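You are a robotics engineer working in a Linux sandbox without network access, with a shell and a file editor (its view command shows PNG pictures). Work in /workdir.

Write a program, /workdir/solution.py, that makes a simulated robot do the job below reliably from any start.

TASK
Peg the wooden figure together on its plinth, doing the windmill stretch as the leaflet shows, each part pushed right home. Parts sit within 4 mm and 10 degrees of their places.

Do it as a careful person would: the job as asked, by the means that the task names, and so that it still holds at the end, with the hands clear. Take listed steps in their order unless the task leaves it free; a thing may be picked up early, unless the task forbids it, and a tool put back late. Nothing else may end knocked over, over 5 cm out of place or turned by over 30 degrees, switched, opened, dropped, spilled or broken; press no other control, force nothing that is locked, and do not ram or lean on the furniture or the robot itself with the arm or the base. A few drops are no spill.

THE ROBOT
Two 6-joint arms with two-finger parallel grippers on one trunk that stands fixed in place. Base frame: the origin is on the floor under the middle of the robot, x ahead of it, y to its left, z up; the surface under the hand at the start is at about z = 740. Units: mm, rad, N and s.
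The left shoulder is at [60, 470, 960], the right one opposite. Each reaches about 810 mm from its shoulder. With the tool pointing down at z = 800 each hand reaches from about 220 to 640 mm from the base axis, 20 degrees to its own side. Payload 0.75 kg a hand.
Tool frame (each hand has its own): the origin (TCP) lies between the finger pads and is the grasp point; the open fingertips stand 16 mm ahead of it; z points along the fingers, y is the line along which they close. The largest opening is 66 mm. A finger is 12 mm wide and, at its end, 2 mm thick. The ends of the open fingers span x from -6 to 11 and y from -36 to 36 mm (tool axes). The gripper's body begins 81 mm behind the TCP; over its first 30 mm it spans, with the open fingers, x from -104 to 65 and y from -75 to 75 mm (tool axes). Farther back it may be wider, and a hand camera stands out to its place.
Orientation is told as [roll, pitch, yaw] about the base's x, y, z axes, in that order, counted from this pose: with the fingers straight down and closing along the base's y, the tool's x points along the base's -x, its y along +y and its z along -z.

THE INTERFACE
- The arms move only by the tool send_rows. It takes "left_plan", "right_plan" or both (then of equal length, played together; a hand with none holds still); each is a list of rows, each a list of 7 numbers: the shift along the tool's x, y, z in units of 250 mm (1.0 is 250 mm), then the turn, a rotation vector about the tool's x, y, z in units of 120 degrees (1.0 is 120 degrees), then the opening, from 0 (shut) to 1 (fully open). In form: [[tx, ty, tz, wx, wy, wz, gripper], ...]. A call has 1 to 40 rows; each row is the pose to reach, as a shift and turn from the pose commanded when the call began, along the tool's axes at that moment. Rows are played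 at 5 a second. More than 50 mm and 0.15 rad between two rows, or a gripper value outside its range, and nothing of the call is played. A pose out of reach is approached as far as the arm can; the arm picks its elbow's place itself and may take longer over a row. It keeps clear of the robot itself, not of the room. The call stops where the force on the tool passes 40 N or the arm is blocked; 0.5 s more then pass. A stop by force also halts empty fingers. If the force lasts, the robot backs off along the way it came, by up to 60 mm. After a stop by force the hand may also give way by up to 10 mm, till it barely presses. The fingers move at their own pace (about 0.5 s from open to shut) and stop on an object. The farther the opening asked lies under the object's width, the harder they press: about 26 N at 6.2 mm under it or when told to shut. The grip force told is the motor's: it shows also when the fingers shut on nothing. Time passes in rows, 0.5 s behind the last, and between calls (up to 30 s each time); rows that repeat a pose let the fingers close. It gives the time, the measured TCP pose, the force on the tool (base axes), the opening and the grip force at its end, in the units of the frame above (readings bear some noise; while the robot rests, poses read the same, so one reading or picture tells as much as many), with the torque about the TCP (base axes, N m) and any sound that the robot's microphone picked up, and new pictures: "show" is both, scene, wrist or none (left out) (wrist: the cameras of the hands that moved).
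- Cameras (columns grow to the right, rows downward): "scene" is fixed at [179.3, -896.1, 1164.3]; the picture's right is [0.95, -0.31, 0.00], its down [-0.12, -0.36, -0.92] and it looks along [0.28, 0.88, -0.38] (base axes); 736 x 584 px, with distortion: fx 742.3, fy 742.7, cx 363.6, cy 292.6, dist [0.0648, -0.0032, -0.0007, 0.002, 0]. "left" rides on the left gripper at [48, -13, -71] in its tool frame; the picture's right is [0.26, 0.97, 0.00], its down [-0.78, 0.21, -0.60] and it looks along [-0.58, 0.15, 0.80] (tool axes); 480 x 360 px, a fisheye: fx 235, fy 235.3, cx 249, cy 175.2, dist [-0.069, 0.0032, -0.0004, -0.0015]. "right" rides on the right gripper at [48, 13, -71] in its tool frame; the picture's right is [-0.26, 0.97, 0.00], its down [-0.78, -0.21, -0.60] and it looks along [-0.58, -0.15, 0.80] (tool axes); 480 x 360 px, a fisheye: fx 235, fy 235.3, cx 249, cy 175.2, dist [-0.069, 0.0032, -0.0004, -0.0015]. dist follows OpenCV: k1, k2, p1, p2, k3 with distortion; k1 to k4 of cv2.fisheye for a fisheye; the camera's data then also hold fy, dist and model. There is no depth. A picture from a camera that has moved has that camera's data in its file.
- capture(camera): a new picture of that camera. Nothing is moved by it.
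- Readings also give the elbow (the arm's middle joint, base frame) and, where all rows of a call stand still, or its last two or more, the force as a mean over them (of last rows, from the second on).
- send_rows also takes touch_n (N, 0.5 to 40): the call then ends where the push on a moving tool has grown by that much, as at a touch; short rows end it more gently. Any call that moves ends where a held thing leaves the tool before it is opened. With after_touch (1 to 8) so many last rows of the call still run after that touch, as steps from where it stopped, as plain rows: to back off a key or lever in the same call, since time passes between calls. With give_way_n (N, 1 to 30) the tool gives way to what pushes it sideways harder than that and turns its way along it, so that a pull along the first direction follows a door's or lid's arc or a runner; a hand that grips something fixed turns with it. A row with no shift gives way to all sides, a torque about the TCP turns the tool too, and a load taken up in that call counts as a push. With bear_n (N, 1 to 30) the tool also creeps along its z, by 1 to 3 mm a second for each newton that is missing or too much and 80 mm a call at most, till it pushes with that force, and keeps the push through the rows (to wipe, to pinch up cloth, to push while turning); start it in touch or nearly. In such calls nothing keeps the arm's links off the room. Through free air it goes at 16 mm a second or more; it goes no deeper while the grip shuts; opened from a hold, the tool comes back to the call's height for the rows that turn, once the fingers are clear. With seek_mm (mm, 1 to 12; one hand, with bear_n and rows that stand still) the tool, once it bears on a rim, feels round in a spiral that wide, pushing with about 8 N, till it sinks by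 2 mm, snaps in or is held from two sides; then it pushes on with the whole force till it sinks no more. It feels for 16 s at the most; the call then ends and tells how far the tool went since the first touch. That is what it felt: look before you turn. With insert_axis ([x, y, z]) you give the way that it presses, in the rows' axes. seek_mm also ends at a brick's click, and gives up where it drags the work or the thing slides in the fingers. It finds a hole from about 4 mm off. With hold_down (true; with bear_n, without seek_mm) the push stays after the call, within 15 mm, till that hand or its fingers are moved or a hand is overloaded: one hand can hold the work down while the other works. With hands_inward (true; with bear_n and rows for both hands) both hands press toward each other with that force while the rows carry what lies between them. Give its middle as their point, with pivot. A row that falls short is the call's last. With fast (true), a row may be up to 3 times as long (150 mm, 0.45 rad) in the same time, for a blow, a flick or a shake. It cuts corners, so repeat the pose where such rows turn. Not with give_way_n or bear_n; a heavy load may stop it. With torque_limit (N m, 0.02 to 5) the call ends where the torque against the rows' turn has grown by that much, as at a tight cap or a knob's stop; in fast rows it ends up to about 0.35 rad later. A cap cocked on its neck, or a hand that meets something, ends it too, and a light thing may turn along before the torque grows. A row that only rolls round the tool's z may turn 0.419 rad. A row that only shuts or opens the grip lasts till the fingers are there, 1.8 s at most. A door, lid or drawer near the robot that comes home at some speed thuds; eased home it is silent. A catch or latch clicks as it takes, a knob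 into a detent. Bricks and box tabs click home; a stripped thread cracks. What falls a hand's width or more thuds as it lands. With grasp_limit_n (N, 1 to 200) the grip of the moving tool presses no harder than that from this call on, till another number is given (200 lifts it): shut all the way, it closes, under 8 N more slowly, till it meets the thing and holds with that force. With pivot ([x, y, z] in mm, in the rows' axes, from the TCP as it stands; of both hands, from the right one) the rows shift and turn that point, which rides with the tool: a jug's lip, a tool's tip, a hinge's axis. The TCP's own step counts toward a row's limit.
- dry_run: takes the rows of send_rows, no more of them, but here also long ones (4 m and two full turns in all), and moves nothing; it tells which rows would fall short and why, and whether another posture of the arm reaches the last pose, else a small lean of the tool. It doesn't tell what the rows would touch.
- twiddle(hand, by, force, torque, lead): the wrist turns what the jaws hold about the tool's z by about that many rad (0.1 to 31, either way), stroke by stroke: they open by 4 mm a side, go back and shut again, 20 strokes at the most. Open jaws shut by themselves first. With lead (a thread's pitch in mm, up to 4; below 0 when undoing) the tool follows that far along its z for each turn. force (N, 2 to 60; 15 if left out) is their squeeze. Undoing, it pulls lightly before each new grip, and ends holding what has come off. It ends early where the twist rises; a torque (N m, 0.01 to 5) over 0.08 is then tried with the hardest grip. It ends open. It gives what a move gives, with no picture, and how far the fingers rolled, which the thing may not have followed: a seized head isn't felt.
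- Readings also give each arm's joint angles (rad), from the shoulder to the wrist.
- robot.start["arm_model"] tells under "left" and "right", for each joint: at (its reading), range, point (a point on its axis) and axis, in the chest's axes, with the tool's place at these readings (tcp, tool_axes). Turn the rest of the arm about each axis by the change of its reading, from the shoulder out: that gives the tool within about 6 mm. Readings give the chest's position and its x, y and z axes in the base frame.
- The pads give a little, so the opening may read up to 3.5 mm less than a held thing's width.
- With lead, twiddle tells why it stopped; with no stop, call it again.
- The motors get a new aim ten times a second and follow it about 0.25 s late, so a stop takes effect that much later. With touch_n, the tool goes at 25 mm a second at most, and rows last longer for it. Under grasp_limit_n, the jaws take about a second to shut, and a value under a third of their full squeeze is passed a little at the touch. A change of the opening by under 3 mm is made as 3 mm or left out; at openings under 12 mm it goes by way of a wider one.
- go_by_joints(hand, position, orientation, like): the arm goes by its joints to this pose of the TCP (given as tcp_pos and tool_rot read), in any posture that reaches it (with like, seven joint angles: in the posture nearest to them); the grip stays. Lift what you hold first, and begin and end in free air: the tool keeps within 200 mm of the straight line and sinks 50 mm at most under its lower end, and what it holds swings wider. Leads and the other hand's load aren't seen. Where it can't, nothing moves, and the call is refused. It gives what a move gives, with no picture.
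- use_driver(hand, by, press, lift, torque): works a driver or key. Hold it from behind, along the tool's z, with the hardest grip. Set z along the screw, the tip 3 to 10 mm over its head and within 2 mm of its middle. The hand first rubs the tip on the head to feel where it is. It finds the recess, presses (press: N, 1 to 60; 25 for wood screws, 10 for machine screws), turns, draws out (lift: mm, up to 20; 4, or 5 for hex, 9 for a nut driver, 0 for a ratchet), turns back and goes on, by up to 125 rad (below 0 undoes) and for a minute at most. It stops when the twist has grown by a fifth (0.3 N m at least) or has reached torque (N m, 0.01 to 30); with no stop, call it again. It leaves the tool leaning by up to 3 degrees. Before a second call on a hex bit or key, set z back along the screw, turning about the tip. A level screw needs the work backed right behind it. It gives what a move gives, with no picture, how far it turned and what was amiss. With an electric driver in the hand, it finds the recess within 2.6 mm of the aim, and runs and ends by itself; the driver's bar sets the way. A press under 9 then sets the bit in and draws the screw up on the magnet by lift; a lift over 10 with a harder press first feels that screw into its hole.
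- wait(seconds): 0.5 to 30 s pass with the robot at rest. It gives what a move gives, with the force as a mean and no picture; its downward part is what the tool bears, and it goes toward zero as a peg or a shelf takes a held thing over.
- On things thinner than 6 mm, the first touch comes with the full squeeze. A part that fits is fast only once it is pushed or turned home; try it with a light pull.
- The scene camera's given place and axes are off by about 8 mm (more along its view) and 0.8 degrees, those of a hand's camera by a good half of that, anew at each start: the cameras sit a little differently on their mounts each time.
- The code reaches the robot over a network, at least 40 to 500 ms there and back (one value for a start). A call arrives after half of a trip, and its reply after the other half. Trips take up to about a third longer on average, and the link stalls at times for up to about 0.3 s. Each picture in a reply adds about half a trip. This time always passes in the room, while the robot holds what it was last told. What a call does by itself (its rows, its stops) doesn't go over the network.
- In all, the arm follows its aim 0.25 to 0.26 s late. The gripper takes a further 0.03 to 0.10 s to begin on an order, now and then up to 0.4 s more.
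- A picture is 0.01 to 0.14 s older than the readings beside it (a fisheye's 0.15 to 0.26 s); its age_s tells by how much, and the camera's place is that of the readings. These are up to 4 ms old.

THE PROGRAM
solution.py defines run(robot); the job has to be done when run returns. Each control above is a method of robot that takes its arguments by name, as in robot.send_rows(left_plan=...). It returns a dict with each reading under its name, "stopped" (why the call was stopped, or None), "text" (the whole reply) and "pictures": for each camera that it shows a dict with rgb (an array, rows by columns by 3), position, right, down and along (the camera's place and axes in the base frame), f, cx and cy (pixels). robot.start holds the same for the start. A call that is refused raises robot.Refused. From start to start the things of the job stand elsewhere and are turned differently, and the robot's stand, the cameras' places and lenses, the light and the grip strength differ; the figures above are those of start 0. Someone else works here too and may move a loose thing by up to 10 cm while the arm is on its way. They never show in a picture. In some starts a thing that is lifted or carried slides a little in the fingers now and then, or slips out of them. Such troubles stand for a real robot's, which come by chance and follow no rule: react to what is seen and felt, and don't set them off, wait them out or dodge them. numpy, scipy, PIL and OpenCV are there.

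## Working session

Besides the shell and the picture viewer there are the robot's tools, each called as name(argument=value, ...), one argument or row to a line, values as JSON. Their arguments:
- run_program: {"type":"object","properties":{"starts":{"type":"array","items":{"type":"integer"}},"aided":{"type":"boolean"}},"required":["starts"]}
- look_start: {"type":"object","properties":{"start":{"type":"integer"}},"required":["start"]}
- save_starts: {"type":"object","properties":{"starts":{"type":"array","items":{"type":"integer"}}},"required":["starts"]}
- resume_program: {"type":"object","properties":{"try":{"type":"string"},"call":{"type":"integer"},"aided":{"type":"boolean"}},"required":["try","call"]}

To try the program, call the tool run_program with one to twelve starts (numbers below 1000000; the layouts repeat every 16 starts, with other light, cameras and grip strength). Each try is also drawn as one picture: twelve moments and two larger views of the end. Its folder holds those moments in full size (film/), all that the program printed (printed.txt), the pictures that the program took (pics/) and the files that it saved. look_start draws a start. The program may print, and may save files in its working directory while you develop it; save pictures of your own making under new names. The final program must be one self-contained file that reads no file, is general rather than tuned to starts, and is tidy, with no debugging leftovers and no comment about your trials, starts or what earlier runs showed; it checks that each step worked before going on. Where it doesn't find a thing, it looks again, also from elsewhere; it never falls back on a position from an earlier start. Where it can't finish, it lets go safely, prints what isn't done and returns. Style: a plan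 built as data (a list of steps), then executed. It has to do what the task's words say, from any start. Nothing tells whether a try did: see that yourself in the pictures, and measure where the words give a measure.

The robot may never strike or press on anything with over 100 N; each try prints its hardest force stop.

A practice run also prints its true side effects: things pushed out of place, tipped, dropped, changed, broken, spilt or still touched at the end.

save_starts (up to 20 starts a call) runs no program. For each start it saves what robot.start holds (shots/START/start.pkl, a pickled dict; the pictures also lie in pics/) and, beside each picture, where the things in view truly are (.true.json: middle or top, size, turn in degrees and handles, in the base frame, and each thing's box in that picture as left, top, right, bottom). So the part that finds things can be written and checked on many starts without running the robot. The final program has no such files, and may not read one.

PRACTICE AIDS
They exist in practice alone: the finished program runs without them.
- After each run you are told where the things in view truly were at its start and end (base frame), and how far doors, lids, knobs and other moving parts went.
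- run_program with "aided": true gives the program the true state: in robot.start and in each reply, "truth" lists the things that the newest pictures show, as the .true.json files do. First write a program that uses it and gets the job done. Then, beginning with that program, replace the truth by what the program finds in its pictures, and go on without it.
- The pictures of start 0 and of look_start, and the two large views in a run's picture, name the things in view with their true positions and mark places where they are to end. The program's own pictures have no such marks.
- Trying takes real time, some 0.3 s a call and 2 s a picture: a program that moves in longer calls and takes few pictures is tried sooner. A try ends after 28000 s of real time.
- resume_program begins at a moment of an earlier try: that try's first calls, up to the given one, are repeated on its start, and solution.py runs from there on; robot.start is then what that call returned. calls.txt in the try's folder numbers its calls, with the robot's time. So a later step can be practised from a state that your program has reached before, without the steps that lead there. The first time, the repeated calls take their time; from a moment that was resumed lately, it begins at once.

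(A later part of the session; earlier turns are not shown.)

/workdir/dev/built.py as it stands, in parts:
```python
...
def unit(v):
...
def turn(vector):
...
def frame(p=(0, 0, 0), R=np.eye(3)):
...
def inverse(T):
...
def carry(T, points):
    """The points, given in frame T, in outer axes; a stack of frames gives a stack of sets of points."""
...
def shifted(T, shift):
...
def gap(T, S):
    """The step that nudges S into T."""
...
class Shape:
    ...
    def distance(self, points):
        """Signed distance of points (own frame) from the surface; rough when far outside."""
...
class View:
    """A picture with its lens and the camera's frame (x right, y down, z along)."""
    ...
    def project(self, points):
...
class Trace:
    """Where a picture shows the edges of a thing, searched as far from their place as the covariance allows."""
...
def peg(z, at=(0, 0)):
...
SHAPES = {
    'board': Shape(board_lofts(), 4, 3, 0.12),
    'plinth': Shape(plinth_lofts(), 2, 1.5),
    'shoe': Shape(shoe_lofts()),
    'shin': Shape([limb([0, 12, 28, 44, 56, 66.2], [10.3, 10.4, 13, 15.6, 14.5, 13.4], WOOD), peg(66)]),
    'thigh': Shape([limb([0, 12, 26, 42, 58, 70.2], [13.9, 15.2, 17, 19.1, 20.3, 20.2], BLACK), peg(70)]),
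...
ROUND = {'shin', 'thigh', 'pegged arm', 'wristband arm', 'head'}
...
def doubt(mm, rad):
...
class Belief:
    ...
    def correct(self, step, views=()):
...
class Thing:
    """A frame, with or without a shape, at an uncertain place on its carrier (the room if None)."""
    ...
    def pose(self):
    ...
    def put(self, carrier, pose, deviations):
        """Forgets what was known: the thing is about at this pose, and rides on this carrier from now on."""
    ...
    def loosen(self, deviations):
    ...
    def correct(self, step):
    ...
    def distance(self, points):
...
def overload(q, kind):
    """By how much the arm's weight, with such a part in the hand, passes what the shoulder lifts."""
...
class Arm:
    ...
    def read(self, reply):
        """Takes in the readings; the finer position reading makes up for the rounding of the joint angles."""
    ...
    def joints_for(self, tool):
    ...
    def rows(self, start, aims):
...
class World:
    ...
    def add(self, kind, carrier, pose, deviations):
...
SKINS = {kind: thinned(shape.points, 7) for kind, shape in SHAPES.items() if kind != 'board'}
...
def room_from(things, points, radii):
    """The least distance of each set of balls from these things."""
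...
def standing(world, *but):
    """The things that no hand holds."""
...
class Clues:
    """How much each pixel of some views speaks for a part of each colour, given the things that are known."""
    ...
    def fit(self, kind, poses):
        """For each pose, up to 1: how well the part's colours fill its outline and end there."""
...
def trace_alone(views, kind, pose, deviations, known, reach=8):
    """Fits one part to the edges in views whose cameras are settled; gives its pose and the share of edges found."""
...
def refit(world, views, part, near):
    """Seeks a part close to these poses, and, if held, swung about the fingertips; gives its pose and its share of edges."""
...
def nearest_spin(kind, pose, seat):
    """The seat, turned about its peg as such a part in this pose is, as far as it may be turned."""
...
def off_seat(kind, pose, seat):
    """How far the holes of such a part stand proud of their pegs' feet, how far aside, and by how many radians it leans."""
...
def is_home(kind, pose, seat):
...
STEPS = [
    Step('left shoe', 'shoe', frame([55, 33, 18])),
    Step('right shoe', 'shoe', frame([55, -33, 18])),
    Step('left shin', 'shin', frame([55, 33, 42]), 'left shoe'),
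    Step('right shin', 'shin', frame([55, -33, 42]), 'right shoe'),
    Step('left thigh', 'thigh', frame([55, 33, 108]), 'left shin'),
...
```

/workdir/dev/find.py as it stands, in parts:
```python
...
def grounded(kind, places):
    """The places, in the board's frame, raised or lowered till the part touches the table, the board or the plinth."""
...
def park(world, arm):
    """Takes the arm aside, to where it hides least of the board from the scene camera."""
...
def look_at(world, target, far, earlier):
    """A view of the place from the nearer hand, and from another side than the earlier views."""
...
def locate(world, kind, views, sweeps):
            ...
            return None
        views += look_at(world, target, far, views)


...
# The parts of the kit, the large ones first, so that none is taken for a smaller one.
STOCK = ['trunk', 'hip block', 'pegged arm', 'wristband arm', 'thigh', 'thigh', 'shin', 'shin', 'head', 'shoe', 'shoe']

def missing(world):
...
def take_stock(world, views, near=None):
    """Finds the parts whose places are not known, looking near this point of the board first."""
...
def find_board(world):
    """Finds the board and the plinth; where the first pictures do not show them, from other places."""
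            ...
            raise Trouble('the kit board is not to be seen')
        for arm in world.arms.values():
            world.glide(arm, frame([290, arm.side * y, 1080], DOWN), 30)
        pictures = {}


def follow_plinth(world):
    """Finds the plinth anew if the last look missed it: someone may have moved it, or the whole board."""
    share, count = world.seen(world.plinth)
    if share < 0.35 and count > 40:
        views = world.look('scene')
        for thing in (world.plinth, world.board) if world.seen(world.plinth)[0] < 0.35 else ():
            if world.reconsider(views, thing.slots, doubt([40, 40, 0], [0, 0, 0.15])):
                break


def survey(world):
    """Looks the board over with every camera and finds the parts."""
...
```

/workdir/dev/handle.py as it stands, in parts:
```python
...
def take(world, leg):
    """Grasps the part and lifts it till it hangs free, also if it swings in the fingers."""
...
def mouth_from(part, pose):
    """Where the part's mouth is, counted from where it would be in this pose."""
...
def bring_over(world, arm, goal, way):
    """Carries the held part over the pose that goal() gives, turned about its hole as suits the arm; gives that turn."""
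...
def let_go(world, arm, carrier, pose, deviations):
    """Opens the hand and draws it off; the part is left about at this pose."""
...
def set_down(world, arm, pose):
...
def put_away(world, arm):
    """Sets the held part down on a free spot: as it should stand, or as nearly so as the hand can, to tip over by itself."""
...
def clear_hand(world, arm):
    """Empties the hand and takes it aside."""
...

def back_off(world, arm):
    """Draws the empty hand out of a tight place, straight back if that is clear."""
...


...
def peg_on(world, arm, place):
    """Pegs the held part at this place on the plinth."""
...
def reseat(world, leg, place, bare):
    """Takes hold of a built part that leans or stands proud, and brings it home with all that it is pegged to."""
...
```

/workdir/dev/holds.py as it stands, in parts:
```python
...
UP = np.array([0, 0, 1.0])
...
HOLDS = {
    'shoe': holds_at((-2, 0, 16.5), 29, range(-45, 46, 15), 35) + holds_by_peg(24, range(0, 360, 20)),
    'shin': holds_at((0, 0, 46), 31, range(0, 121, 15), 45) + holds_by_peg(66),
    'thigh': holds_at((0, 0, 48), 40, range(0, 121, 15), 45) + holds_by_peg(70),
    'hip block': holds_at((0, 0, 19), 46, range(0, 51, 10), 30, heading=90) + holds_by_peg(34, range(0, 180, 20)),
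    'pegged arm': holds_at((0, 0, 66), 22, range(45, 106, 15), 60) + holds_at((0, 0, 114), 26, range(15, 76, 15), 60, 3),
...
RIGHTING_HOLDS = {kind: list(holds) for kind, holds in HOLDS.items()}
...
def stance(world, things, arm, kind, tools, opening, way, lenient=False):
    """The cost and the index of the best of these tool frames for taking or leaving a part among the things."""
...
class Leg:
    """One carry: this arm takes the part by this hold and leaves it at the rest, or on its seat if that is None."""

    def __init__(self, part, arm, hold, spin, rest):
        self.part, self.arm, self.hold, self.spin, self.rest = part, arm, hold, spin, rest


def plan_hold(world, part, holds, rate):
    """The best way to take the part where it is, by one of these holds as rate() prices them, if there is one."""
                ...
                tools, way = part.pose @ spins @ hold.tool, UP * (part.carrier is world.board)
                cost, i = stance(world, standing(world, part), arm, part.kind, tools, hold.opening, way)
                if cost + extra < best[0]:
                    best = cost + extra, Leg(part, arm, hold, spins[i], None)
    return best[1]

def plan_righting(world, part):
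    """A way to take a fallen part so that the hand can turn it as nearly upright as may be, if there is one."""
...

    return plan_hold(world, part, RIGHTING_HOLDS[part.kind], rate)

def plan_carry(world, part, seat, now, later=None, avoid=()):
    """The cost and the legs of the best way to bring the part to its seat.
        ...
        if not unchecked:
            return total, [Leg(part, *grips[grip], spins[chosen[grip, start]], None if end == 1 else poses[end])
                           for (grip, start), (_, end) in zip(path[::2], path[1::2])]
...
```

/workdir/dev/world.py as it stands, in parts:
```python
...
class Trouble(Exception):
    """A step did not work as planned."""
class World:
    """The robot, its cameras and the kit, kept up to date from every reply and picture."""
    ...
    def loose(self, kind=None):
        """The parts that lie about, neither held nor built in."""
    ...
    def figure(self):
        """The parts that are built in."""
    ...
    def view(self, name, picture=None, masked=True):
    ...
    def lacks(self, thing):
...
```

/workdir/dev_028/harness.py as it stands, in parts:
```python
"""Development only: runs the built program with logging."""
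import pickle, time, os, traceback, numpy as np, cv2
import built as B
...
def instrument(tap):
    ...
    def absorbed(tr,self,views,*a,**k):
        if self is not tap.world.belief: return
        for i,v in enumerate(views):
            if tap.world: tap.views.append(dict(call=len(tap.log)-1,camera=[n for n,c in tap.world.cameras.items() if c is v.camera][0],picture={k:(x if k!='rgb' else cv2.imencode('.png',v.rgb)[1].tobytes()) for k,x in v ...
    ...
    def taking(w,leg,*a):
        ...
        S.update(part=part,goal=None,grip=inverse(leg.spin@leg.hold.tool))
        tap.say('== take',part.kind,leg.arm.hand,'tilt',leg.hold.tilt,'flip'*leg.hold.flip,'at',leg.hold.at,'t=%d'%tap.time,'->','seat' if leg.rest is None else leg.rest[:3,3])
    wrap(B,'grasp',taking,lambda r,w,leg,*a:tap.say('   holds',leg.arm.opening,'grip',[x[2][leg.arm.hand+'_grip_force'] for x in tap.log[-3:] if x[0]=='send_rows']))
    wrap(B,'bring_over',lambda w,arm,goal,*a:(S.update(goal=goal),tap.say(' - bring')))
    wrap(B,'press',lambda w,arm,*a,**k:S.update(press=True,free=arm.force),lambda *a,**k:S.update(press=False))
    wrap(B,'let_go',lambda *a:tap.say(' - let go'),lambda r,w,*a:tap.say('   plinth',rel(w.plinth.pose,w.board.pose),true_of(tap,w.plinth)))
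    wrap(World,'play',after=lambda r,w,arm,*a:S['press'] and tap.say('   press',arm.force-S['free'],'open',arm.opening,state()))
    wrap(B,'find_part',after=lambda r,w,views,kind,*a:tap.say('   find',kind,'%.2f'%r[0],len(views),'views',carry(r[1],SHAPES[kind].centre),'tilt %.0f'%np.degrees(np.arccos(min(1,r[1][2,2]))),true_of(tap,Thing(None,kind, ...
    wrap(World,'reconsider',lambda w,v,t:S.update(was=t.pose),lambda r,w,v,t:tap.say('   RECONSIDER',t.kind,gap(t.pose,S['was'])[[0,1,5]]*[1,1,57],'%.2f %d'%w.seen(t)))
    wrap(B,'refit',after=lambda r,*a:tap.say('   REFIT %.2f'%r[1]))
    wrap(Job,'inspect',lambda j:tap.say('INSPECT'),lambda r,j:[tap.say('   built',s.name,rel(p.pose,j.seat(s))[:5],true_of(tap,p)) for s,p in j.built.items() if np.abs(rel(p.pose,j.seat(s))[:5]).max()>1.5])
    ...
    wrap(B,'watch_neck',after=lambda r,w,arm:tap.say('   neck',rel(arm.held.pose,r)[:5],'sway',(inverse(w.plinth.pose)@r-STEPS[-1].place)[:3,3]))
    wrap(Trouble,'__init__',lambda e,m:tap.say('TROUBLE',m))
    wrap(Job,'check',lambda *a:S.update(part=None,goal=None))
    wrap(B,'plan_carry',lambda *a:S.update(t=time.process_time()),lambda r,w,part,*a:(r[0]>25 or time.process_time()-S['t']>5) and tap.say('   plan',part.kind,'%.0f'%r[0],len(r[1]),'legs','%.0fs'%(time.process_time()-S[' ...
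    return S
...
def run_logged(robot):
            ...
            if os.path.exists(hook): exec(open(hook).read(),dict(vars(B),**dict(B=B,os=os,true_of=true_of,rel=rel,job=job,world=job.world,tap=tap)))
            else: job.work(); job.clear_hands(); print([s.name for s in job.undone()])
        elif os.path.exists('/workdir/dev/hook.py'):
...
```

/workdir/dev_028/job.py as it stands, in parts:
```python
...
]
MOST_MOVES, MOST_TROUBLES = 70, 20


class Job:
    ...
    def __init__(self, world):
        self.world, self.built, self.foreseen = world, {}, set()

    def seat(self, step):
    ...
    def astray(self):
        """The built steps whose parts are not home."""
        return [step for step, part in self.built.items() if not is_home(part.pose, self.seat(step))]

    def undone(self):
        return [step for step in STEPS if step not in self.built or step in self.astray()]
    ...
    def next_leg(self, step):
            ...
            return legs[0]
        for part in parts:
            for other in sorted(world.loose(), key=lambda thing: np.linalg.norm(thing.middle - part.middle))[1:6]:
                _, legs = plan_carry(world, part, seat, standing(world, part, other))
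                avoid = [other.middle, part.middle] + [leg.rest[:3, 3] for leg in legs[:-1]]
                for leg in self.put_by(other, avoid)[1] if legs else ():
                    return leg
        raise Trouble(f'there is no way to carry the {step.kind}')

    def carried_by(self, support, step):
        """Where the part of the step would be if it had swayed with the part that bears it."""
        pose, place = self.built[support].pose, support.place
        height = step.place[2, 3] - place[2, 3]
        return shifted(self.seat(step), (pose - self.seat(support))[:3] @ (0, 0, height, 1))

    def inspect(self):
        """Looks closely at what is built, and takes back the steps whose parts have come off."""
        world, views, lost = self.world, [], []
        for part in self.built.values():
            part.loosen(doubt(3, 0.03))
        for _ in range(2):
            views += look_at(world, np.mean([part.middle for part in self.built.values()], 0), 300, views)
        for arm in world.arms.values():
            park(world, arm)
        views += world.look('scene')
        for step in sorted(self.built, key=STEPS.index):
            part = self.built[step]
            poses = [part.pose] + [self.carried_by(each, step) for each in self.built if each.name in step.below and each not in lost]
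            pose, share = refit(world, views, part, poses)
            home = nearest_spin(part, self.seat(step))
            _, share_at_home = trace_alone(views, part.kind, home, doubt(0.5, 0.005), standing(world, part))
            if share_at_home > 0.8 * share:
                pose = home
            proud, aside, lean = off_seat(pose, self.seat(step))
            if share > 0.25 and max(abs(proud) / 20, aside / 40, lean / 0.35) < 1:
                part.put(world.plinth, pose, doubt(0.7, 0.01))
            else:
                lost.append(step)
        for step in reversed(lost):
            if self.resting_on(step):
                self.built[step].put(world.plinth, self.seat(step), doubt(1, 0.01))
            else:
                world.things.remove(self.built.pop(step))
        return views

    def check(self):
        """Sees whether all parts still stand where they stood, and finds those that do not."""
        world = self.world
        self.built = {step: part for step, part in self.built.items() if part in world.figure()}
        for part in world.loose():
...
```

```bash
cd /workdir && cat > tools/insptest.py <<'EOF'
"""insptest.py RUNGLOB: presence scores of each seat in the views of each inspection."""
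import sys,glob,pickle,time,re; sys.path[:0]=['/workdir/dev']
from harness import *
def pic(v):
    p=dict(v['picture']); p['rgb']=cv2.imdecode(np.frombuffer(p['rgb'],np.uint8),1); return p
def view_of(v):
    cam=Thing(None,'camera',v['pose']); view=View(pic(v),cam,v['green']); view.clear=np.unpackbits(v['clear'])[:view.clear.size].reshape(view.clear.shape); return view
class W: pass
def inspections(d):
    V=pickle.load(open(d+'/views.pkl','rb')); L=pickle.load(open(d+'/log.pkl','rb')); last=None
    for n in [int(m) for m in re.findall(r'\[(\d+)\] INSPECT',open(d+'/notes.txt').read())]:
        vs={}
        for v in V:
            if v['call']>n:
                vs[v['call']]=v
                if v['camera']=='scene': break
        vs=list(vs.values())
        if not vs: continue
        truth=L[vs[-1]['call']][2].get('truth',[])
        yield n,vs,truth
if __name__=='__main__':
  for d in sorted(glob.glob('/workdir/runs/'+sys.argv[1]+'/views.pkl')):
    d=d[:-10]
    for n,vs,truth in list(inspections(d))[:int(sys.argv[2])]:
        w=W(); w.things=[Thing(None,k,p) for k,p in vs[-1]['things']]; w.board,w.plinth=w.things[:2]; views=[view_of(v) for v in vs]; out=[]
        P=[t for t in truth if t['name']=='weighted plinth']
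        for step in STEPS:
            seat=w.plinth.pose@step.place; mid=carry(seat,SHAPES[step.kind].centre if step.kind!='trunk' else [38,0,58])
            off=min([np.linalg.norm(t['centre']-mid) for t in truth if KIND.get(t['name'])==step.kind]+[999])
            known=[t for t in w.things if not(t.kind==step.kind and np.linalg.norm(t.pose[:3,3]-seat[:3,3])<30)]
            _,e=trace_alone(views,step.kind,seat,doubt(.5,.005),known); f=Clues(w,views,known).fit(step.kind,seat[None])[0]
            out.append('%s%.0f/%.0f'%('' if off<12 else '*' if off>35 else '~',100*e,100*f))
        print(d[-2:],n,len(vs),*out,flush=True)
EOF
(python3 tools/insptest.py '028_start3[2-6]' 5 & python3 tools/insptest.py '028_start[34][890]' 5 > /tmp/b.txt; wait; cat /tmp/b.txt)
```

```text
32 315 3 32/63 43/69 76/67 *2/-65 85/74 *1/-85 *2/-77 *5/-68 *2/-77 *0/-74 *1/-50
32 322 3 34/68 55/73 80/68 *3/-68 88/76 *2/-85 *3/-76 *1/-66 *1/-81 *2/-70 *1/-51
32 329 3 34/66 55/71 77/70 *3/-66 87/77 *2/-85 *2/-79 *2/-66 *1/-81 *3/-70 *1/-53
32 336 3 34/68 57/72 78/68 *2/-67 86/75 *3/-85 *2/-75 *1/-64 *2/-81 *2/-70 *0/-48
32 343 3 35/66 55/72 78/69 *2/-66 84/75 *3/-84 *2/-75 *2/-66 *2/-81 *2/-71 *1/-50
33 458 3 37/51 38/63 60/18 71/16 47/21 68/38 44/32 *0/-65 *0/-68 *1/-71 *1/-39
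33 613 3 29/58 36/61 51/8 69/41 20/-5 32/23 8/-19 77/50 10/28 *0/-74 *2/-55
33 645 3 33/59 35/60 48/11 65/41 28/-3 27/21 6/-23 78/49 10/29 *0/-73 *1/-56
33 708 3 38/43 37/61 47/15 59/34 4/-16 66/32 33/23 78/42 66/65 *0/-67 *11/-38
33 715 3 29/58 38/57 57/1 64/43 0/-19 66/29 31/23 80/46 70/60 *0/-75 *2/-55
34 549 3 61/55 46/62 65/56 74/60 70/56 73/44 38/17 85/60 77/67 86/71 73/48
36 705 3 36/56 36/64 36/30 73/59 58/43 79/45 40/35 83/59 76/68 85/71 79/56
36 713 3 37/62 33/61 68/44 71/58 73/53 79/57 35/32 83/61 75/66 90/76 81/51
36 720 3 38/62 34/58 65/45 72/60 72/56 78/60 34/31 80/59 75/67 90/75 83/51
36 727 3 37/59 36/60 64/44 69/60 74/56 79/59 37/33 82/60 74/68 89/74 84/53
36 734 3 38/61 32/57 65/42 70/58 75/56 77/56 35/29 81/63 77/67 91/74 84/50
38 521 3 41/68 37/59 63/60 59/69 78/68 75/69 52/64 89/72 *2/-79 *5/-67 *1/-65
38 528 3 38/68 34/60 65/65 71/70 82/70 72/70 52/66 89/73 *2/-79 *3/-69 *2/-67
38 535 3 42/68 37/62 66/65 68/72 82/68 73/71 56/64 89/74 *2/-81 *0/-68 *1/-68
38 542 3 40/68 34/61 68/67 66/74 82/69 74/72 57/66 89/75 *1/-80 *2/-70 *3/-69
38 549 3 40/69 35/60 71/67 67/72 82/70 72/72 54/63 89/74 *3/-81 *2/-70 *1/-68
39 652 3 42/62 38/59 79/67 71/67 78/64 80/65 57/62 28/40 *2/-74 *2/-76 *4/-71
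39 680 3 52/57 47/69 65/53 75/56 70/51 77/49 56/47 78/54 *2/-75 *2/-76 *0/-75
39 758 3 50/63 46/56 72/65 68/60 76/64 70/45 42/33 83/58 66/58 77/47 *6/-67
39 836 3 48/65 43/53 68/64 65/62 78/61 72/52 34/31 81/55 64/62 76/46 68/48
39 844 3 47/66 52/55 70/65 67/64 74/63 71/56 39/32 81/59 67/62 82/51 64/46
40 535 3 43/60 33/58 37/41 72/35 44/35 75/27 28/8 77/53 78/68 77/56 66/44
40 543 3 43/61 31/59 36/39 64/38 44/36 73/30 32/14 74/54 77/68 78/53 68/45
40 577 3 36/62 38/61 42/42 71/36 45/35 71/26 25/13 74/56 77/69 77/61 68/42
```

```bash
cd /workdir && cat > /tmp/i2.py <<'EOF'
import sys; sys.path.insert(0,'/workdir/tools')
from insptest import *
for d in sorted(glob.glob('/workdir/runs/'+sys.argv[1]+'/views.pkl')):
    d=d[:-10]
    I=list(inspections(d)); I=I[:1]+I[1::3][:3]
    for n,vs,truth in I:
        w=W(); w.rng=np.random.default_rng(0); w.things=[Thing(None,k,p) for k,p in vs[-1]['things']]; w.board,w.plinth=w.things[:2]; views=[view_of(v) for v in vs]; out=[]
        for step in STEPS:
            seat=w.plinth.pose@step.place; mid=carry(seat,SHAPES[step.kind].centre if step.kind!='trunk' else [38,0,58.5])
            off=min([t['centre']-mid for t in truth if KIND.get(t['name'])==step.kind]+[np.full(3,999)],key=np.linalg.norm)
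            P=[t for t in w.things if t.kind==step.kind and np.linalg.norm(t.pose[:3,3]-seat[:3,3])<30]
            if not P: continue
            part=P[0]; known=[t for t in w.things if t is not part]; C=Clues(w,views,known)
            pose,e1=refit(w,views,part,[part.pose,seat]); home=nearest_spin(part.kind,part.pose,seat)
            h,e=trace_alone(views,step.kind,home,doubt(.7,.007),known); f,f1=C.fit(step.kind,np.array([h,pose]))
            if not is_home(part.kind,pose,seat): out.append('\n    %s home %.0f/%.0f alt %.0f/%.0f %s true off %s'%(step.name,100*e,100*f,100*e1,100*f1,np.array(off_seat(part.kind,pose,seat))*[1,1,57],off.round()))
        print(d[-2:],n,*out,flush=True)
EOF
(python3 /tmp/i2.py '028_start3[2-6]' & python3 /tmp/i2.py '028_start[34][890]' > /tmp/b.txt; wait; cat /tmp/b.txt)
```

```text
32 315 
    left shoe home 31/62 alt 43/71 [ 1.9  1.8 18.7] true off [-1. -2. -2.] 
    right shin home 1/-69 alt 16/-44 [-13.3  21.9  32.5] true off [-0. 64. -2.]
32 322 
    left shoe home 34/68 alt 51/73 [-0.6  3.6 18.3] true off [-1. -2. -2.]
32 343 
    left shoe home 35/67 alt 50/73 [-0.7  3.3 17.6] true off [-1. -2. -2.]
33 458 
    left shoe home 37/52 alt 51/53 [-1.1  1.5 14.7] true off [-1. -4.  1.] 
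    right shoe home 37/63 alt 44/66 [ 2.   5.1 27.6] true off [-1. -4.  1.]
33 613 
    right shoe home 36/61 alt 43/66 [ 2.6  2.1 19.2] true off [-0. -3.  2.] 
    hip block home 8/-19 alt 34/31 [0.7 5.3 1.2] true off [ 6. -2.  2.] 
    trunk home 10/33 alt 73/62 [11.2  6.8  5.6] true off [ 7. -1.  7.]
33 715 
    left shoe home 29/58 alt 45/57 [-1.4  1.3 13.1] true off [-0. -3.  0.] 
    right shoe home 38/56 alt 52/63 [-1.9  1.8 11.1] true off [ 0. -3.  0.] 
    left thigh home 0/-19 alt 33/27 [-10.4  21.2   9. ] true off [-0. -3.  0.] 
    hip block home 30/23 alt 44/37 [ 2.7 14.8 17.7] true off [-0. -3.  0.]
33 745 
    left shoe home 26/55 alt 49/53 [ 1.   1.8 10.4] true off [ 0. -3.  1.] 
    right shoe home 37/55 alt 50/62 [-2.1  3.  10.4] true off [ 0. -3.  1.] 
    left thigh home 3/-23 alt 46/30 [ 0.3 30.5 25.2] true off [ 0. -3.  1.] 
    hip block home 33/29 alt 39/43 [ 1.5 12.5 17.9] true off [-0. -3.  1.]
34 549 
    right shoe home 46/62 alt 51/63 [0.4 3.5 7.5] true off [-6.  1. -1.]
36 705 
    left shoe home 37/56 alt 50/62 [ 2.4  1.1 22.1] true off [ 1. -3. -1.] 
    right shoe home 36/63 alt 50/70 [-1.   4.4 20. ] true off [ 2. -4. -1.] 
    hip block home 40/35 alt 43/41 [ 1.8  3.7 11.5] true off [ 2. -3. -1.]
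36 713 
    left shoe home 34/62 alt 46/66 [ 5.8  1.1 19.3] true off [ 1. -3. -1.] 
    right shoe home 33/61 alt 60/61 [ 0.9  2.4 14. ] true off [ 2. -4. -1.] 
    hip block home 36/35 alt 48/45 [ 0.  16.9 23. ] true off [ 2. -3. -1.]
36 734 
    left shoe home 36/61 alt 51/65 [ 0.4  3.7 18.6] true off [ 1. -3. -1.] 
    right shoe home 33/57 alt 67/63 [-0.3  3.2 14.5] true off [ 2. -4. -1.] 
    hip block home 38/36 alt 44/41 [ 6.7  9.4 29.3] true off [ 2. -3. -1.]
36 755 
    right shoe home 30/60 alt 50/61 [ 1.7  2.1 18.8] true off [ 2. -4. -1.]
38 521 
    right shoe home 38/59 alt 58/63 [0.2 2.2 9.9] true off [-0.  1. -0.]
38 528 
    left shoe home 38/68 alt 45/68 [ 0.7  2.7 12.7] true off [-0.  2. -0.] 
    right shoe home 33/61 alt 57/57 [-1.3  2.6 11.3] true off [ 0.  1. -0.]
38 549 
    left shoe home 40/69 alt 47/70 [ 0.1  2.6 12.5] true off [ 1.  1. -0.] 
    right shoe home 35/60 alt 51/58 [-1.   2.7 12.5] true off [ 1.  0. -0.]
38 570 
    right shoe home 34/60 alt 54/57 [-0.6  2.5 13.1] true off [ 1.  0. -0.]
39 652 
    hip block home 56/62 alt 59/63 [1.4 5.6 2. ] true off [-5. -3. -1.] 
    pegged arm home 61/58 alt 84/66 [-0.1  3.9  0.3] true off [-5. -7. -1.]
39 680
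39 844 
    hip block home 40/30 alt 50/40 [ 2.1  7.1 18.8] true off [-4. -3. -1.]
39 865 
    hip block home 39/32 alt 50/34 [ 2.2  5.8 13.7] true off [-4. -3. -1.]
40 535 
    right shoe home 34/58 alt 42/60 [0.5 3.9 7.2] true off [-6.  1. -0.]
40 543 
    right shoe home 32/59 alt 49/60 [-4.9  1.   6.7] true off [-6.  1. -0.]
```

```bash
cd /workdir && cat > /tmp/i3.py <<'EOF'
import sys; sys.path.insert(0,'/workdir/tools')
from insptest import *
ims=[]
for d in ('36','38'):
    n,vs,truth=list(inspections('/workdir/runs/028_start'+d))[0]
    things=[Thing(None,k,p) for k,p in vs[-1]['things']]; plinth=things[1]
    things=things[:2]+[Thing(None,s.kind,plinth.pose@s.place) for s in STEPS[:8]]
    row=[]
    for v in vs:
        view=view_of(v); tr=[Trace(view,t,things,np.zeros((6,6)),3) for t in things[2:4]]
        c=view.project(carry(plinth.pose,[40,0,30])).astype(int); r=45
        im=overlay(view,tr,6)[max(0,c[1]-r)*6:(c[1]+r)*6,max(0,c[0]-r)*6:(c[0]+r)*6]; row.append(cv2.resize(im,(540,540)))
    ims.append(np.hstack(row))
cv2.imwrite('/tmp/m.png',np.vstack(ims)[...,::-1])
EOF
python3 /tmp/i3.py
```

```text
(no output)
```

View /tmp/m.png

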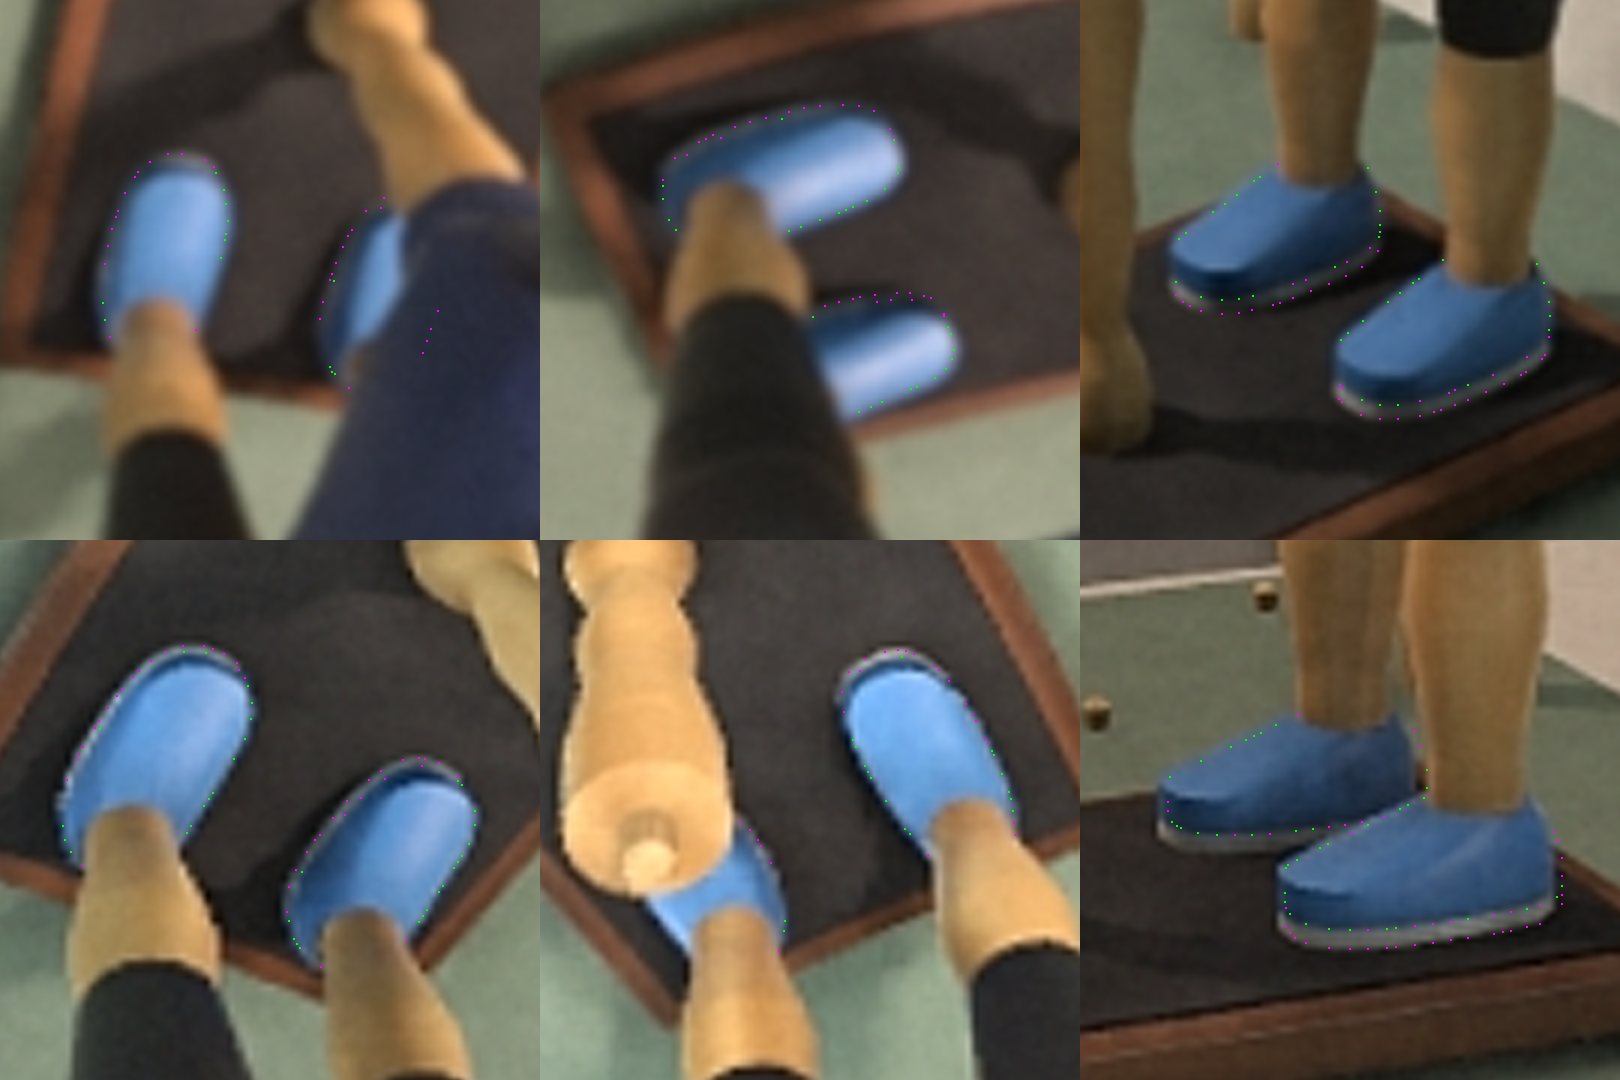

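```bash
cd /workdir && cat > /tmp/e4.py <<'EOF'
import sys; sys.path.insert(0,'/workdir/tools')
from sub import sub
s=open('/workdir/dev/job.py').read()
a=s.index('    def carried_by(self, support, step):')
s=s[:a]+'''    def carried_by(self, support, step):
        """Where the part of the step would be if it had swayed with the part that bears it."""
        pose, place = self.built[support].pose, support.place
        height = step.place[2, 3] - place[2, 3]
        return shifted(self.seat(step), (pose - self.seat(support))[:3] @ (0, 0, height, 1))

    def judge(self, views, step, guesses):
        """The pose of the step's part: its seat, unless another fits the views clearly better; None if it is gone."""
        world, part = self.world, self.built[step]
        known, seat = standing(world, part), nearest_spin(part.kind, part.pose, self.seat(step))
        poses, edges = zip(trace_alone(views, part.kind, seat, doubt(0.7, 0.007), known), refit(world, views, part, guesses))
        at_home, elsewhere = Clues(world, views, known).fit(part.kind, np.array(poses)) + edges
        if at_home > max(0.1, elsewhere - 0.3):
            return seat
        near = np.abs(off_seat(part.kind, poses[1], seat)) < (20, 40, 0.35)
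        return poses[1] if elsewhere > 0.4 and near.all() else None

    def inspect(self):
        """Looks closely at what is built, and takes back the steps whose parts have come off."""
        world, views, steps, gone = self.world, [], sorted(self.built, key=STEPS.index), []
        for part in self.built.values():
            part.loosen(doubt(3, 0.03))
        for _ in range(2):
            views += look_at(world, np.mean([part.middle for part in self.built.values()], 0), 300, views)
        for arm in world.arms.values():
            park(world, arm)
        views += world.look('scene')
        tracked = {step: part.pose for step, part in self.built.items()}
        for step in steps:
            self.put_home(step)
        for step in steps:
            swayed = [self.carried_by(each, step) for each in steps if each.name in step.below]
            pose = self.judge(views, step, [tracked[step], *swayed])
            if pose is None:
                gone.append(step)
            else:
                self.built[step].put(world.plinth, pose, doubt(0.7, 0.01))
        for step in reversed(steps):
            above = self.resting_on(step)
            if any(step in gone or each not in self.astray() for each in above):
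                self.put_home(step)
            elif step in gone:
                world.things.remove(self.built.pop(step))
        return views

    def put_home(self, step):
        part = self.built[step]
        part.put(self.world.plinth, nearest_spin(part.kind, part.pose, self.seat(step)), doubt(0.5, 0.007))

    def check(self):
        """Sees whether all parts still stand where they stood, and finds those that do not."""
        world = self.world
        slipped = [step for step, part in self.built.items() if part not in world.things]
        for step in slipped:
            # It may have fallen onto its peg.
            self.built[step] = world.add(step.kind, world.plinth, self.seat(step), doubt(1, 0.01))
        self.built = {step: part for step, part in self.built.items() if part in world.figure()}
        for part in world.loose():
            part.loosen(doubt([0.3, 0.3, 0], [0, 0, 0.01]))
        views = world.look('scene')
        follow_plinth(world)
        for part in [part for part in world.loose() if world.lacks(part)]:
            world.things.remove(part)
        if slipped or self.astray() or any(map(world.lacks, world.figure())) or len(self.built) == len(STEPS):
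            views = self.inspect()
        if missing(world):
            take_stock(world, views)

    def mend(self):
        """Brings home the lowest part that stands proud, or else the leaning figure by a part that it holds together well by."""
        def rank(step):
            proud = off_seat(step.kind, self.built[step].pose, self.seat(step))[0] > 5
            return (0, STEPS.index(step)) if proud else (1, HANDLES.index(step.kind))

        world = self.world
        for step in sorted(self.astray(), key=rank):
            leg = plan_hold(world, self.built[step], HOLDS[step.kind], lambda hold: hold.cost)
            if leg is not None:
                world.failed_grips.append((leg.arm, leg.hold))
                return reseat(world, leg, step.place, not self.resting_on(step))
        raise Trouble('the figure leans and cannot be reached')

    def advance(self, step):
        world = self.world
        leg = self.early_leg(step) or self.next_leg(step)
        world.failed_grips.append((leg.arm, leg.hold))
        take(world, leg)
        if leg.final:
            self.built[step] = leg.part
            peg_on(world, leg.arm, step.place)
        elif leg.rest is None:
            put_away(world, leg.arm)
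        else:
            set_down(world, leg.arm, leg.rest)
        world.failed_grips.pop()

    def clear_hands(self):
        for arm in self.world.arms.values():
            self.attempt(lambda: clear_hand(self.world, arm)) or self.attempt(lambda: clear_hand(self.world, arm))

    def attempt(self, action):
        """Does something, and tells whether it went without trouble."""
        try:
            action()
            return True
        except (Trouble, self.world.robot.Refused, ValueError) as trouble:
            print(f'trouble: {trouble}')
            self.troubles.append((len(self.built), str(trouble)))
            return False

    def hopeless(self):
        return len(self.troubles) > MOST_TROUBLES or any(self.troubles.count(each) > MOST_REPEATS for each in self.troubles)

    def move_on(self):
        self.check()
        self.finished = not self.undone()
        if self.astray():
            self.mend()
        elif self.undone():
            self.advance(self.undone()[0])

    def work(self):
        world = self.world
        while not self.hopeless() and not self.attempt(lambda: survey(world)):
            pass
        for _ in range(MOST_MOVES):
            if self.finished or self.hopeless():
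                break
            if not self.attempt(self.move_on):
                self.clear_hands()
        if world.board is not None:
            self.clear_hands()
        for arm in world.arms.values():
            if arm.held is not None:
                self.attempt(lambda: let_down(world, arm))


def run(robot):
    job = Job(World(robot))
    job.work()
    print('the figure is built' if job.finished else 'not done: ' + ', '.join(step.name for step in job.undone()))
'''
open('/workdir/dev/job.py','w').write(s)
sub('job.py','''MOST_MOVES, MOST_TROUBLES = 70, 20
''','''# The parts by which a leaning figure is best pulled upright.
HANDLES = ['pegged arm', 'hip block', 'thigh', 'shin', 'shoe', 'trunk', 'wristband arm', 'head']
MOST_MOVES, MOST_TROUBLES, MOST_REPEATS = 70, 30, 5
''')
sub('job.py','''        self.world, self.built, self.foreseen = world, {}, set()
''','''        self.world, self.built, self.foreseen, self.troubles, self.finished = world, {}, set(), [], False
''')
sub('job.py','''        """The built steps whose parts are not home."""
        return [step for step, part in self.built.items() if not is_home(part.pose, self.seat(step))]
''','''        """The built steps whose parts are not home."""
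        return [step for step, part in self.built.items()
                if part not in self.world.figure() or not is_home(part.kind, part.pose, self.seat(step))]
''')
sub('job.py','''        for part in parts:
            for other in sorted(world.loose(), key=lambda thing: np.linalg.norm(thing.middle - part.middle))[1:6]:
                _, legs = plan_carry(world, part, seat, standing(world, part, other))
                avoid = [other.middle, part.middle] + [leg.rest[:3, 3] for leg in legs[:-1]]
                for leg in self.put_by(other, avoid)[1] if legs else ():
                    return leg
''','''        for part in parts:
            fallen = part.pose[2, 2] < 0.8
            leg = plan_righting(world, part, standing(world, part)) if fallen else None
            if leg is not None:
                return leg
            for other in sorted(world.loose(), key=lambda thing: np.linalg.norm(thing.middle - part.middle))[1:6]:
                _, legs = plan_carry(world, part, seat, standing(world, part, other))
                if legs or (fallen and plan_righting(world, part, standing(world, part, other))):
                    avoid = [other.middle, part.middle] + [leg.rest[:3, 3] for leg in legs[:-1]]
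                    for leg in self.put_by(other, avoid)[1]:
                        return leg
''')
sub('job.py','''plan_hold(world, self.built[step], HOLDS[step.kind], lambda hold: hold.cost)''','''plan_hold(world, self.built[step], standing(world, self.built[step]), HOLDS[step.kind], lambda hold: hold.cost)''')
sub('holds.py','def plan_hold(world, part, holds, rate):','def plan_hold(world, part, things, holds, rate):')
sub('holds.py','stance(world, standing(world, part), arm, part.kind, tools, hold.opening, way)','stance(world, things, arm, part.kind, tools, hold.opening, way)')
sub('holds.py','def plan_righting(world, part):','def plan_righting(world, part, things):')
sub('holds.py','plan_hold(world, part, RIGHTING_HOLDS','plan_hold(world, part, things, RIGHTING_HOLDS')
sub('holds.py','''    """One carry: this arm takes the part by this hold and leaves it at the rest, or on its seat if that is None."""

    def __init__(self, part, arm, hold, spin, rest):
        self.part, self.arm, self.hold, self.spin, self.rest = part, arm, hold, spin, rest
''','''    """One carry: this arm takes the part by this hold to its seat if final, and else to the rest or any free spot."""

    def __init__(self, part, arm, hold, spin, rest=None, final=False):
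        self.part, self.arm, self.hold, self.spin, self.rest, self.final = part, arm, hold, spin, rest, final
''')
sub('holds.py','Leg(part, arm, hold, spins[i], None)','Leg(part, arm, hold, spins[i])')
sub('holds.py','spins[chosen[grip, start]], None if end == 1 else poses[end])','spins[chosen[grip, start]], poses[end], end == 1)')
sub('handle.py','''    follow_plinth(world)
''','''    if follow_plinth(world):
        place = place @ bring_over(world, arm, seat, seat()[:3, 2])
''')
sub('handle.py','''def back_off(world, arm):''','''def let_down(world, arm):
    """The last resort: lowers what the hand holds till it touches something, and leaves it there."""
    depth = carry(arm.held.pose, SKINS[arm.held.kind])[:, 2].min() - world.board.pose[2, 3] + 20
    world.send(arm, arm.rows(arm.q, world.line(arm, shifted(arm.pose, -min(depth, 380) * UP))), touch_n=8)
    let_go(world, arm, world.board, arm.held.pose, doubt(5, 0.1))


def back_off(world, arm):''')
sub('find.py','''    """Finds the plinth anew if the last look missed it: someone may have moved it, or the whole board."""
    share, count = world.seen(world.plinth)
    if share < 0.35 and count > 40:
        views = world.look('scene')
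        for thing in (world.plinth, world.board) if world.seen(world.plinth)[0] < 0.35 else ():
            if world.reconsider(views, thing.slots, doubt([40, 40, 0], [0, 0, 0.15])):
                break
''','''    """Finds the plinth anew if the last look missed it; tells whether it, or the whole board, has been moved."""
    def missed():
        share, count = world.seen(world.plinth)
        return share < 0.35 and count > 40

    views = world.look('scene') if missed() else None
    return missed() and any(world.reconsider(views, thing.slots, doubt([40, 40, 0], [0, 0, 0.15]))
                            for thing in (world.plinth, world.board))
''')
sub('find.py','''        views += look_at(world, target, far, views)
''','''        views[:] = views[-13:] + look_at(world, target, far, views)
''')
sub('find.py','''    for arm in world.arms.values():
        world.find_fingers(arm)
    find_board(world)
    views = []
''','''    if world.board is None:
        for arm in world.arms.values():
            world.find_fingers(arm)
        find_board(world)
    views = []
''')
EOF
python3 /tmp/e4.py; python3 tools/build.py
python3 - <<'EOF'
import sys; sys.path.insert(0,'/workdir/tools')
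from sub import sub
sub('harness.py',"""'seat' if leg.rest is None else leg.rest[:3,3])""","""'seat' if leg.final else 'any' if leg.rest is None else leg.rest[:3,3])""")
sub('harness.py',"""    wrap(B,'press',lambda w,arm,*a,**k:S.update(press=True,free=arm.force),lambda *a,**k:S.update(press=False))
""","""    wrap(B,'lower',lambda w,arm,*a,**k:S.update(free=arm.force),lambda r,w,arm,pose,h:tap.say('   LOWER',h,'-> %.1f'%r,mouth_from(arm.held,pose)[:2],'F',arm.force-S['free'],state()))
    wrap(World,'inch',lambda w,arm,goal,*a:S.update(q=arm.q),lambda r,w,arm,goal,*a:tap.say('   inch',gap(arm.pose,goal)*[1,1,1,57,57,57],'dq',(arm.q-S['q'])*1000,'ov%.1f'%overload(arm.q,arm.held and arm.held.kind)))
    wrap(B,'push_home',after=lambda r,*a:tap.say('   PUSH',r))
    wrap(B,'put_away',lambda *a:tap.say('PUT AWAY'))
    wrap(Job,'judge',after=lambda r,j,v,s,g:(r is None or not is_home(s.kind,r,j.seat(s))) and tap.say('   judge',s.name,None if r is None else rel(r,j.seat(s))))
""")
sub('harness.py',"""    wrap(World,'play',after=lambda r,w,arm,*a:S['press'] and tap.say('   press',arm.force-S['free'],'open',arm.opening,state()))
""","")
sub('harness.py',"""    wrap(World,'reconsider',lambda w,v,t:S.update(was=t.pose),lambda r,w,v,t:tap.say('   RECONSIDER',t.kind,gap(t.pose,S['was'])[[0,1,5]]*[1,1,57],'%.2f %d'%w.seen(t)))
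""","""    wrap(World,'reconsider',lambda w,v,*a:S.update(was=inverse(w.plinth.pose)@v[0].pose,quiet=True),lambda r,w,v,s,d:(S.update(quiet=False),r and tap.say('   RECONSIDER',len(d),gap(inverse(w.plinth.pose)@v[0].pose,S['was'])*[1,1,1,57,57,57],'%.2f %d'%w.seen(w.plinth),state())))
""")
sub('harness.py',"""        if self is not tap.world.belief: return
""","""        if self is not tap.world.belief or S.get('quiet'): return
""")
sub('harness.py',"""    wrap(Trouble,'__init__',lambda e,m:tap.say('TROUBLE',m))
""","""    wrap(Trouble,'__init__',lambda e,m:tap.say('TROUBLE',m))
    B.print=lambda *a:(tap.say(traceback.format_exc()) if sys.exc_info()[0] not in (None,Trouble) else 0, 'trouble' in a[0] or print(*a))
""")
sub('harness.py',"import pickle, time, os,","import pickle, time, os, sys,")
sub('harness.py',"""            else: job.work(); job.clear_hands(); print([s.name for s in job.undone()])""","""            else: B.survey=lambda w:0; job.work(); print([s.name for s in job.undone()])""")
EOF
cat > tools/droptest.py <<'EOF'
"""droptest.py KIND COUNT: can a fallen part be fetched? Random stable poses on random layouts."""
import sys; sys.path[:0]=['/workdir/dev','/workdir/tools']
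from plantest import *
from scipy.spatial import ConvexHull
import collections
COM={'shoe':(-11,0,11),'hip block':(0,0,17),'trunk':(40,0,62),'shin':(0,0,38),'thigh':(0,0,39),'pegged arm':(0,0,68),'wristband arm':(0,0,58),'head':(0,0,25)}
def settle(kind,R):
    P=SHAPES[kind].points[ConvexHull(SHAPES[kind].points).vertices]-COM[kind]; d=R[2].copy(); rng=np.random.default_rng(0)
    for s in [.1]*30+[.03]*20+[.008]*20:
        D=unit(np.r_[d[None],d+rng.normal(size=(40,3))*s*.5]); d=D[np.argmin(-(D@P.T).min(1))]
    a=np.cross(R@d,UP); return turn(unit(a)*np.arccos(np.clip((R@d)[2],-1,1)))@R
def fallen(w,kind,rng):
    while 1:
        R=settle(kind,Rotation.random(random_state=rng).as_matrix()); spot=np.r_[rng.uniform(-170,200),rng.uniform(-320,320),0]
        pose=w.board.pose@grounded(kind,frame(spot-R@SHAPES[kind].centre,R)[None])[0]
        pts=carry(pose,SKINS[kind])
        if room_from([t for t in w.things if t is not w.board],pts,0)>0 and w.board.distance(pts).min()>-2.5 and (kind in ROUND or w.board.distance(pts+[0,0,4]).min()>1) and pose[2,3]>700 and pose[0,3]>240: return pose
class Stop(Exception): pass
if __name__=='__main__':
  for kind in sys.argv[2:]:
    rng=np.random.default_rng(1); out=collections.Counter(); t0=time.time()
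    for i in range(int(sys.argv[1])):
        s=int(rng.choice([0,2,4,8,10,13,15,1,6,9])); w=world_of(s); job=Job(w); step=[x for x in STEPS if x.kind==kind][-1]
        for st in STEPS[:STEPS.index(step)]:
            p=(w.loose(st.kind) or [w.add(st.kind,w.board,np.eye(4),doubt(1,.01))])[0]; p.put(w.plinth,job.seat(st),doubt(1,.01)); job.built[st]=p
        for p in w.loose(kind): w.things.remove(p)
        part=w.add(kind,w.board,fallen(w,kind,rng),doubt(1,.01)); tilt=int(np.degrees(np.arccos(part.pose[2,2]))/15+.5)*15
        try:
            leg=job.next_leg(step); r='other' if leg.part is not part else 'direct' if leg.final else 'rest' if leg.rest is not None else 'right'
            if r=='right':
                arm=leg.arm; arm.q=arm.joints_for(part.pose@leg.spin@leg.hold.tool); arm.correct(0); part.put(arm,part.pose,doubt(1,.01)); arm.held=part; arm.opening=leg.hold.width
                def sd(w,arm,pose): raise Stop('%d'%(int(np.degrees(np.arccos(min(1,pose[2,2])))/15+.5)*15))
                B.set_down=sd
                try: put_away(w,arm)
                except (Stop,Trouble) as e: r+='>'+str(e)[:12]
        except Trouble as e: r='FAIL'; print('  ',kind,s,tilt,carry(inverse(w.board.pose),part.middle).round(),part.pose[:3,2].round(1),flush=True)
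        out[tilt,r]+=1
    print(kind,sorted(out.items()),'%.0fs'%(time.time()-t0),flush=True)
EOF
(timeout 560 python3 tools/droptest.py 20 shoe trunk thigh & timeout 560 python3 tools/droptest.py 20 'hip block' shin head 'pegged arm' > /tmp/b.txt; wait; cat /tmp/b.txt)
```

```text
2338 lines
   shoe 13 105 [  29. -109.   13.] [ 1.  -0.  -0.3]
   shoe 10 105 [ -95. -152.   13.] [-0.9 -0.1 -0.3]
   shoe 1 0 [186. 144.  17.] [-0. -0.  1.]
   shoe 4 105 [  -0. -280.   13.] [-0.1  0.9 -0.3]
   shoe 13 105 [141.   6.  13.] [-0.1  0.9 -0.3]
   shoe 10 105 [ -31. -117.   13.] [-0.9 -0.2 -0.3]
   shoe 1 105 [112. 127.  13.] [-0.6 -0.8 -0.3]
   shoe 0 105 [190. 176.  13.] [-0.5  0.8 -0.3]
   shoe 4 105 [-84. 218.  13.] [ 0.8  0.6 -0.3]
   shoe 8 105 [ 54. 231.  13.] [ 0.8  0.6 -0.3]
   shoe 2 105 [-142.  296.   13.] [ 0.9  0.2 -0.3]
shoe [((0, 'FAIL'), 1), ((0, 'direct'), 1), ((0, 'rest'), 2), ((90, 'rest'), 2), ((90, 'right>15'), 1), ((90, 'right>there is no '), 1), ((105, 'FAIL'), 10), ((105, 'right>there is no '), 2)] 78s
   trunk 6 165 [180.  95.  45.] [ 0.3  0.1 -1. ]
   trunk 13 90 [172. 105.  33.] [0.9 0.5 0. ]
trunk [((90, 'FAIL'), 1), ((90, 'right>30'), 11), ((90, 'right>60'), 1), ((90, 'right>there is no '), 2), ((165, 'FAIL'), 1), ((165, 'right>there is no '), 4)] 84s
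   thigh 13 90 [146. 231.  19.] [0.9 0.3 0.1]
thigh [((0, 'direct'), 1), ((90, 'FAIL'), 1), ((90, 'direct'), 10), ((90, 'other'), 3), ((90, 'rest'), 5)] 25s
   hip block 1 150 [98. 98. 21.] [ 0.3  0.4 -0.9]
   hip block 13 90 [196. 165.  23.] [-0.4  0.9  0. ]
   hip block 8 150 [128.  83.  21.] [-0.5 -0.2 -0.9]
   hip block 0 150 [ 120. -159.   21.] [-0.  -0.5 -0.9]
   hip block 10 150 [-126.  -89.   21.] [-0.5  0.1 -0.9]
   hip block 2 150 [  60. -245.   21.] [-0.1  0.5 -0.9]
hip block [((0, 'direct'), 2), ((0, 'rest'), 1), ((90, 'FAIL'), 1), ((90, 'rest'), 8), ((90, 'right>0'), 1), ((90, 'right>15'), 1), ((150, 'FAIL'), 5), ((150, 'right>there is no '), 1)] 22s
   shin 10 90 [186. 144.  15.] [-0.3 -0.9  0.1]
   shin 1 90 [141.   6.  14.] [0.  1.  0.1]
   shin 4 90 [ 114. -185.   14.] [0.5 0.9 0.1]
   shin 8 90 [151.  85.  15.] [ 0.9 -0.5  0.1]
   shin 4 90 [141. 145.  15.] [1.  0.  0.1]
   shin 8 90 [123. 166.  15.] [-0.3 -0.9  0.1]
shin [((0, 'direct'), 1), ((90, 'FAIL'), 6), ((90, 'direct'), 2), ((90, 'other'), 2), ((90, 'rest'), 8), ((90, 'right>there is no '), 1)] 49s
   head 13 105 [  29. -109.   20.] [ 0.9  0.4 -0.2]
   head 10 105 [186. 144.  19.] [-0.4 -0.9 -0.2]
   head 1 105 [141.   6.  19.] [ 0.1  1.  -0.2]
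   head 13 105 [149. 241.  20.] [ 0.9  0.3 -0.2]
   head 2 105 [151.  85.  19.] [ 0.9 -0.4 -0.2]
   head 13 0 [114.  16.  31.] [ 0. -0.  1.]
head [((0, 'FAIL'), 1), ((105, 'FAIL'), 5), ((105, 'direct'), 14)] 14s
   pegged arm 10 90 [ -21. -190.   13.] [-0.4 -0.9 -0. ]
   pegged arm 13 90 [193. 295.  12.] [ 0.4  0.9 -0. ]
   pegged arm 0 90 [-127.   79.   12.] [-0.9 -0.4 -0. ]
   pegged arm 13 90 [ 83. 184.  13.] [-0.2 -1.  -0. ]
   pegged arm 13 90 [146. 231.  13.] [ 0.9  0.3 -0. ]
   pegged arm 6 90 [ 96. 215.  13.] [-0.3  1.  -0. ]
   pegged arm 10 90 [ 114. -185.   13.] [ 0.5  0.9 -0. ]
   pegged arm 9 90 [ -31. -117.   13.] [-1.  -0.1 -0. ]
   pegged arm 0 90 [ -14. -252.   13.] [-0.6  0.8 -0. ]
   pegged arm 8 90 [ 199. -164.   13.] [-0.6  0.8 -0. ]
   pegged arm 15 90 [  88. -238.   13.] [ 0.7 -0.7 -0. ]
   pegged arm 2 90 [141. 145.  13.] [ 1.  0. -0.]
   pegged arm 8 90 [ -95. -138.   13.] [-1.  -0.1 -0. ]
   pegged arm 2 90 [123. 166.  13.] [-0.3 -1.  -0. ]
   pegged arm 8 90 [-61. 172.  13.] [-0.2 -1.  -0. ]
   pegged arm 1 90 [141. -70.  13.] [-0.6 -0.8 -0. ]
pegged arm [((0, 'direct'), 1), ((90, 'FAIL'), 16), ((90, 'direct'), 3)] 70s
```

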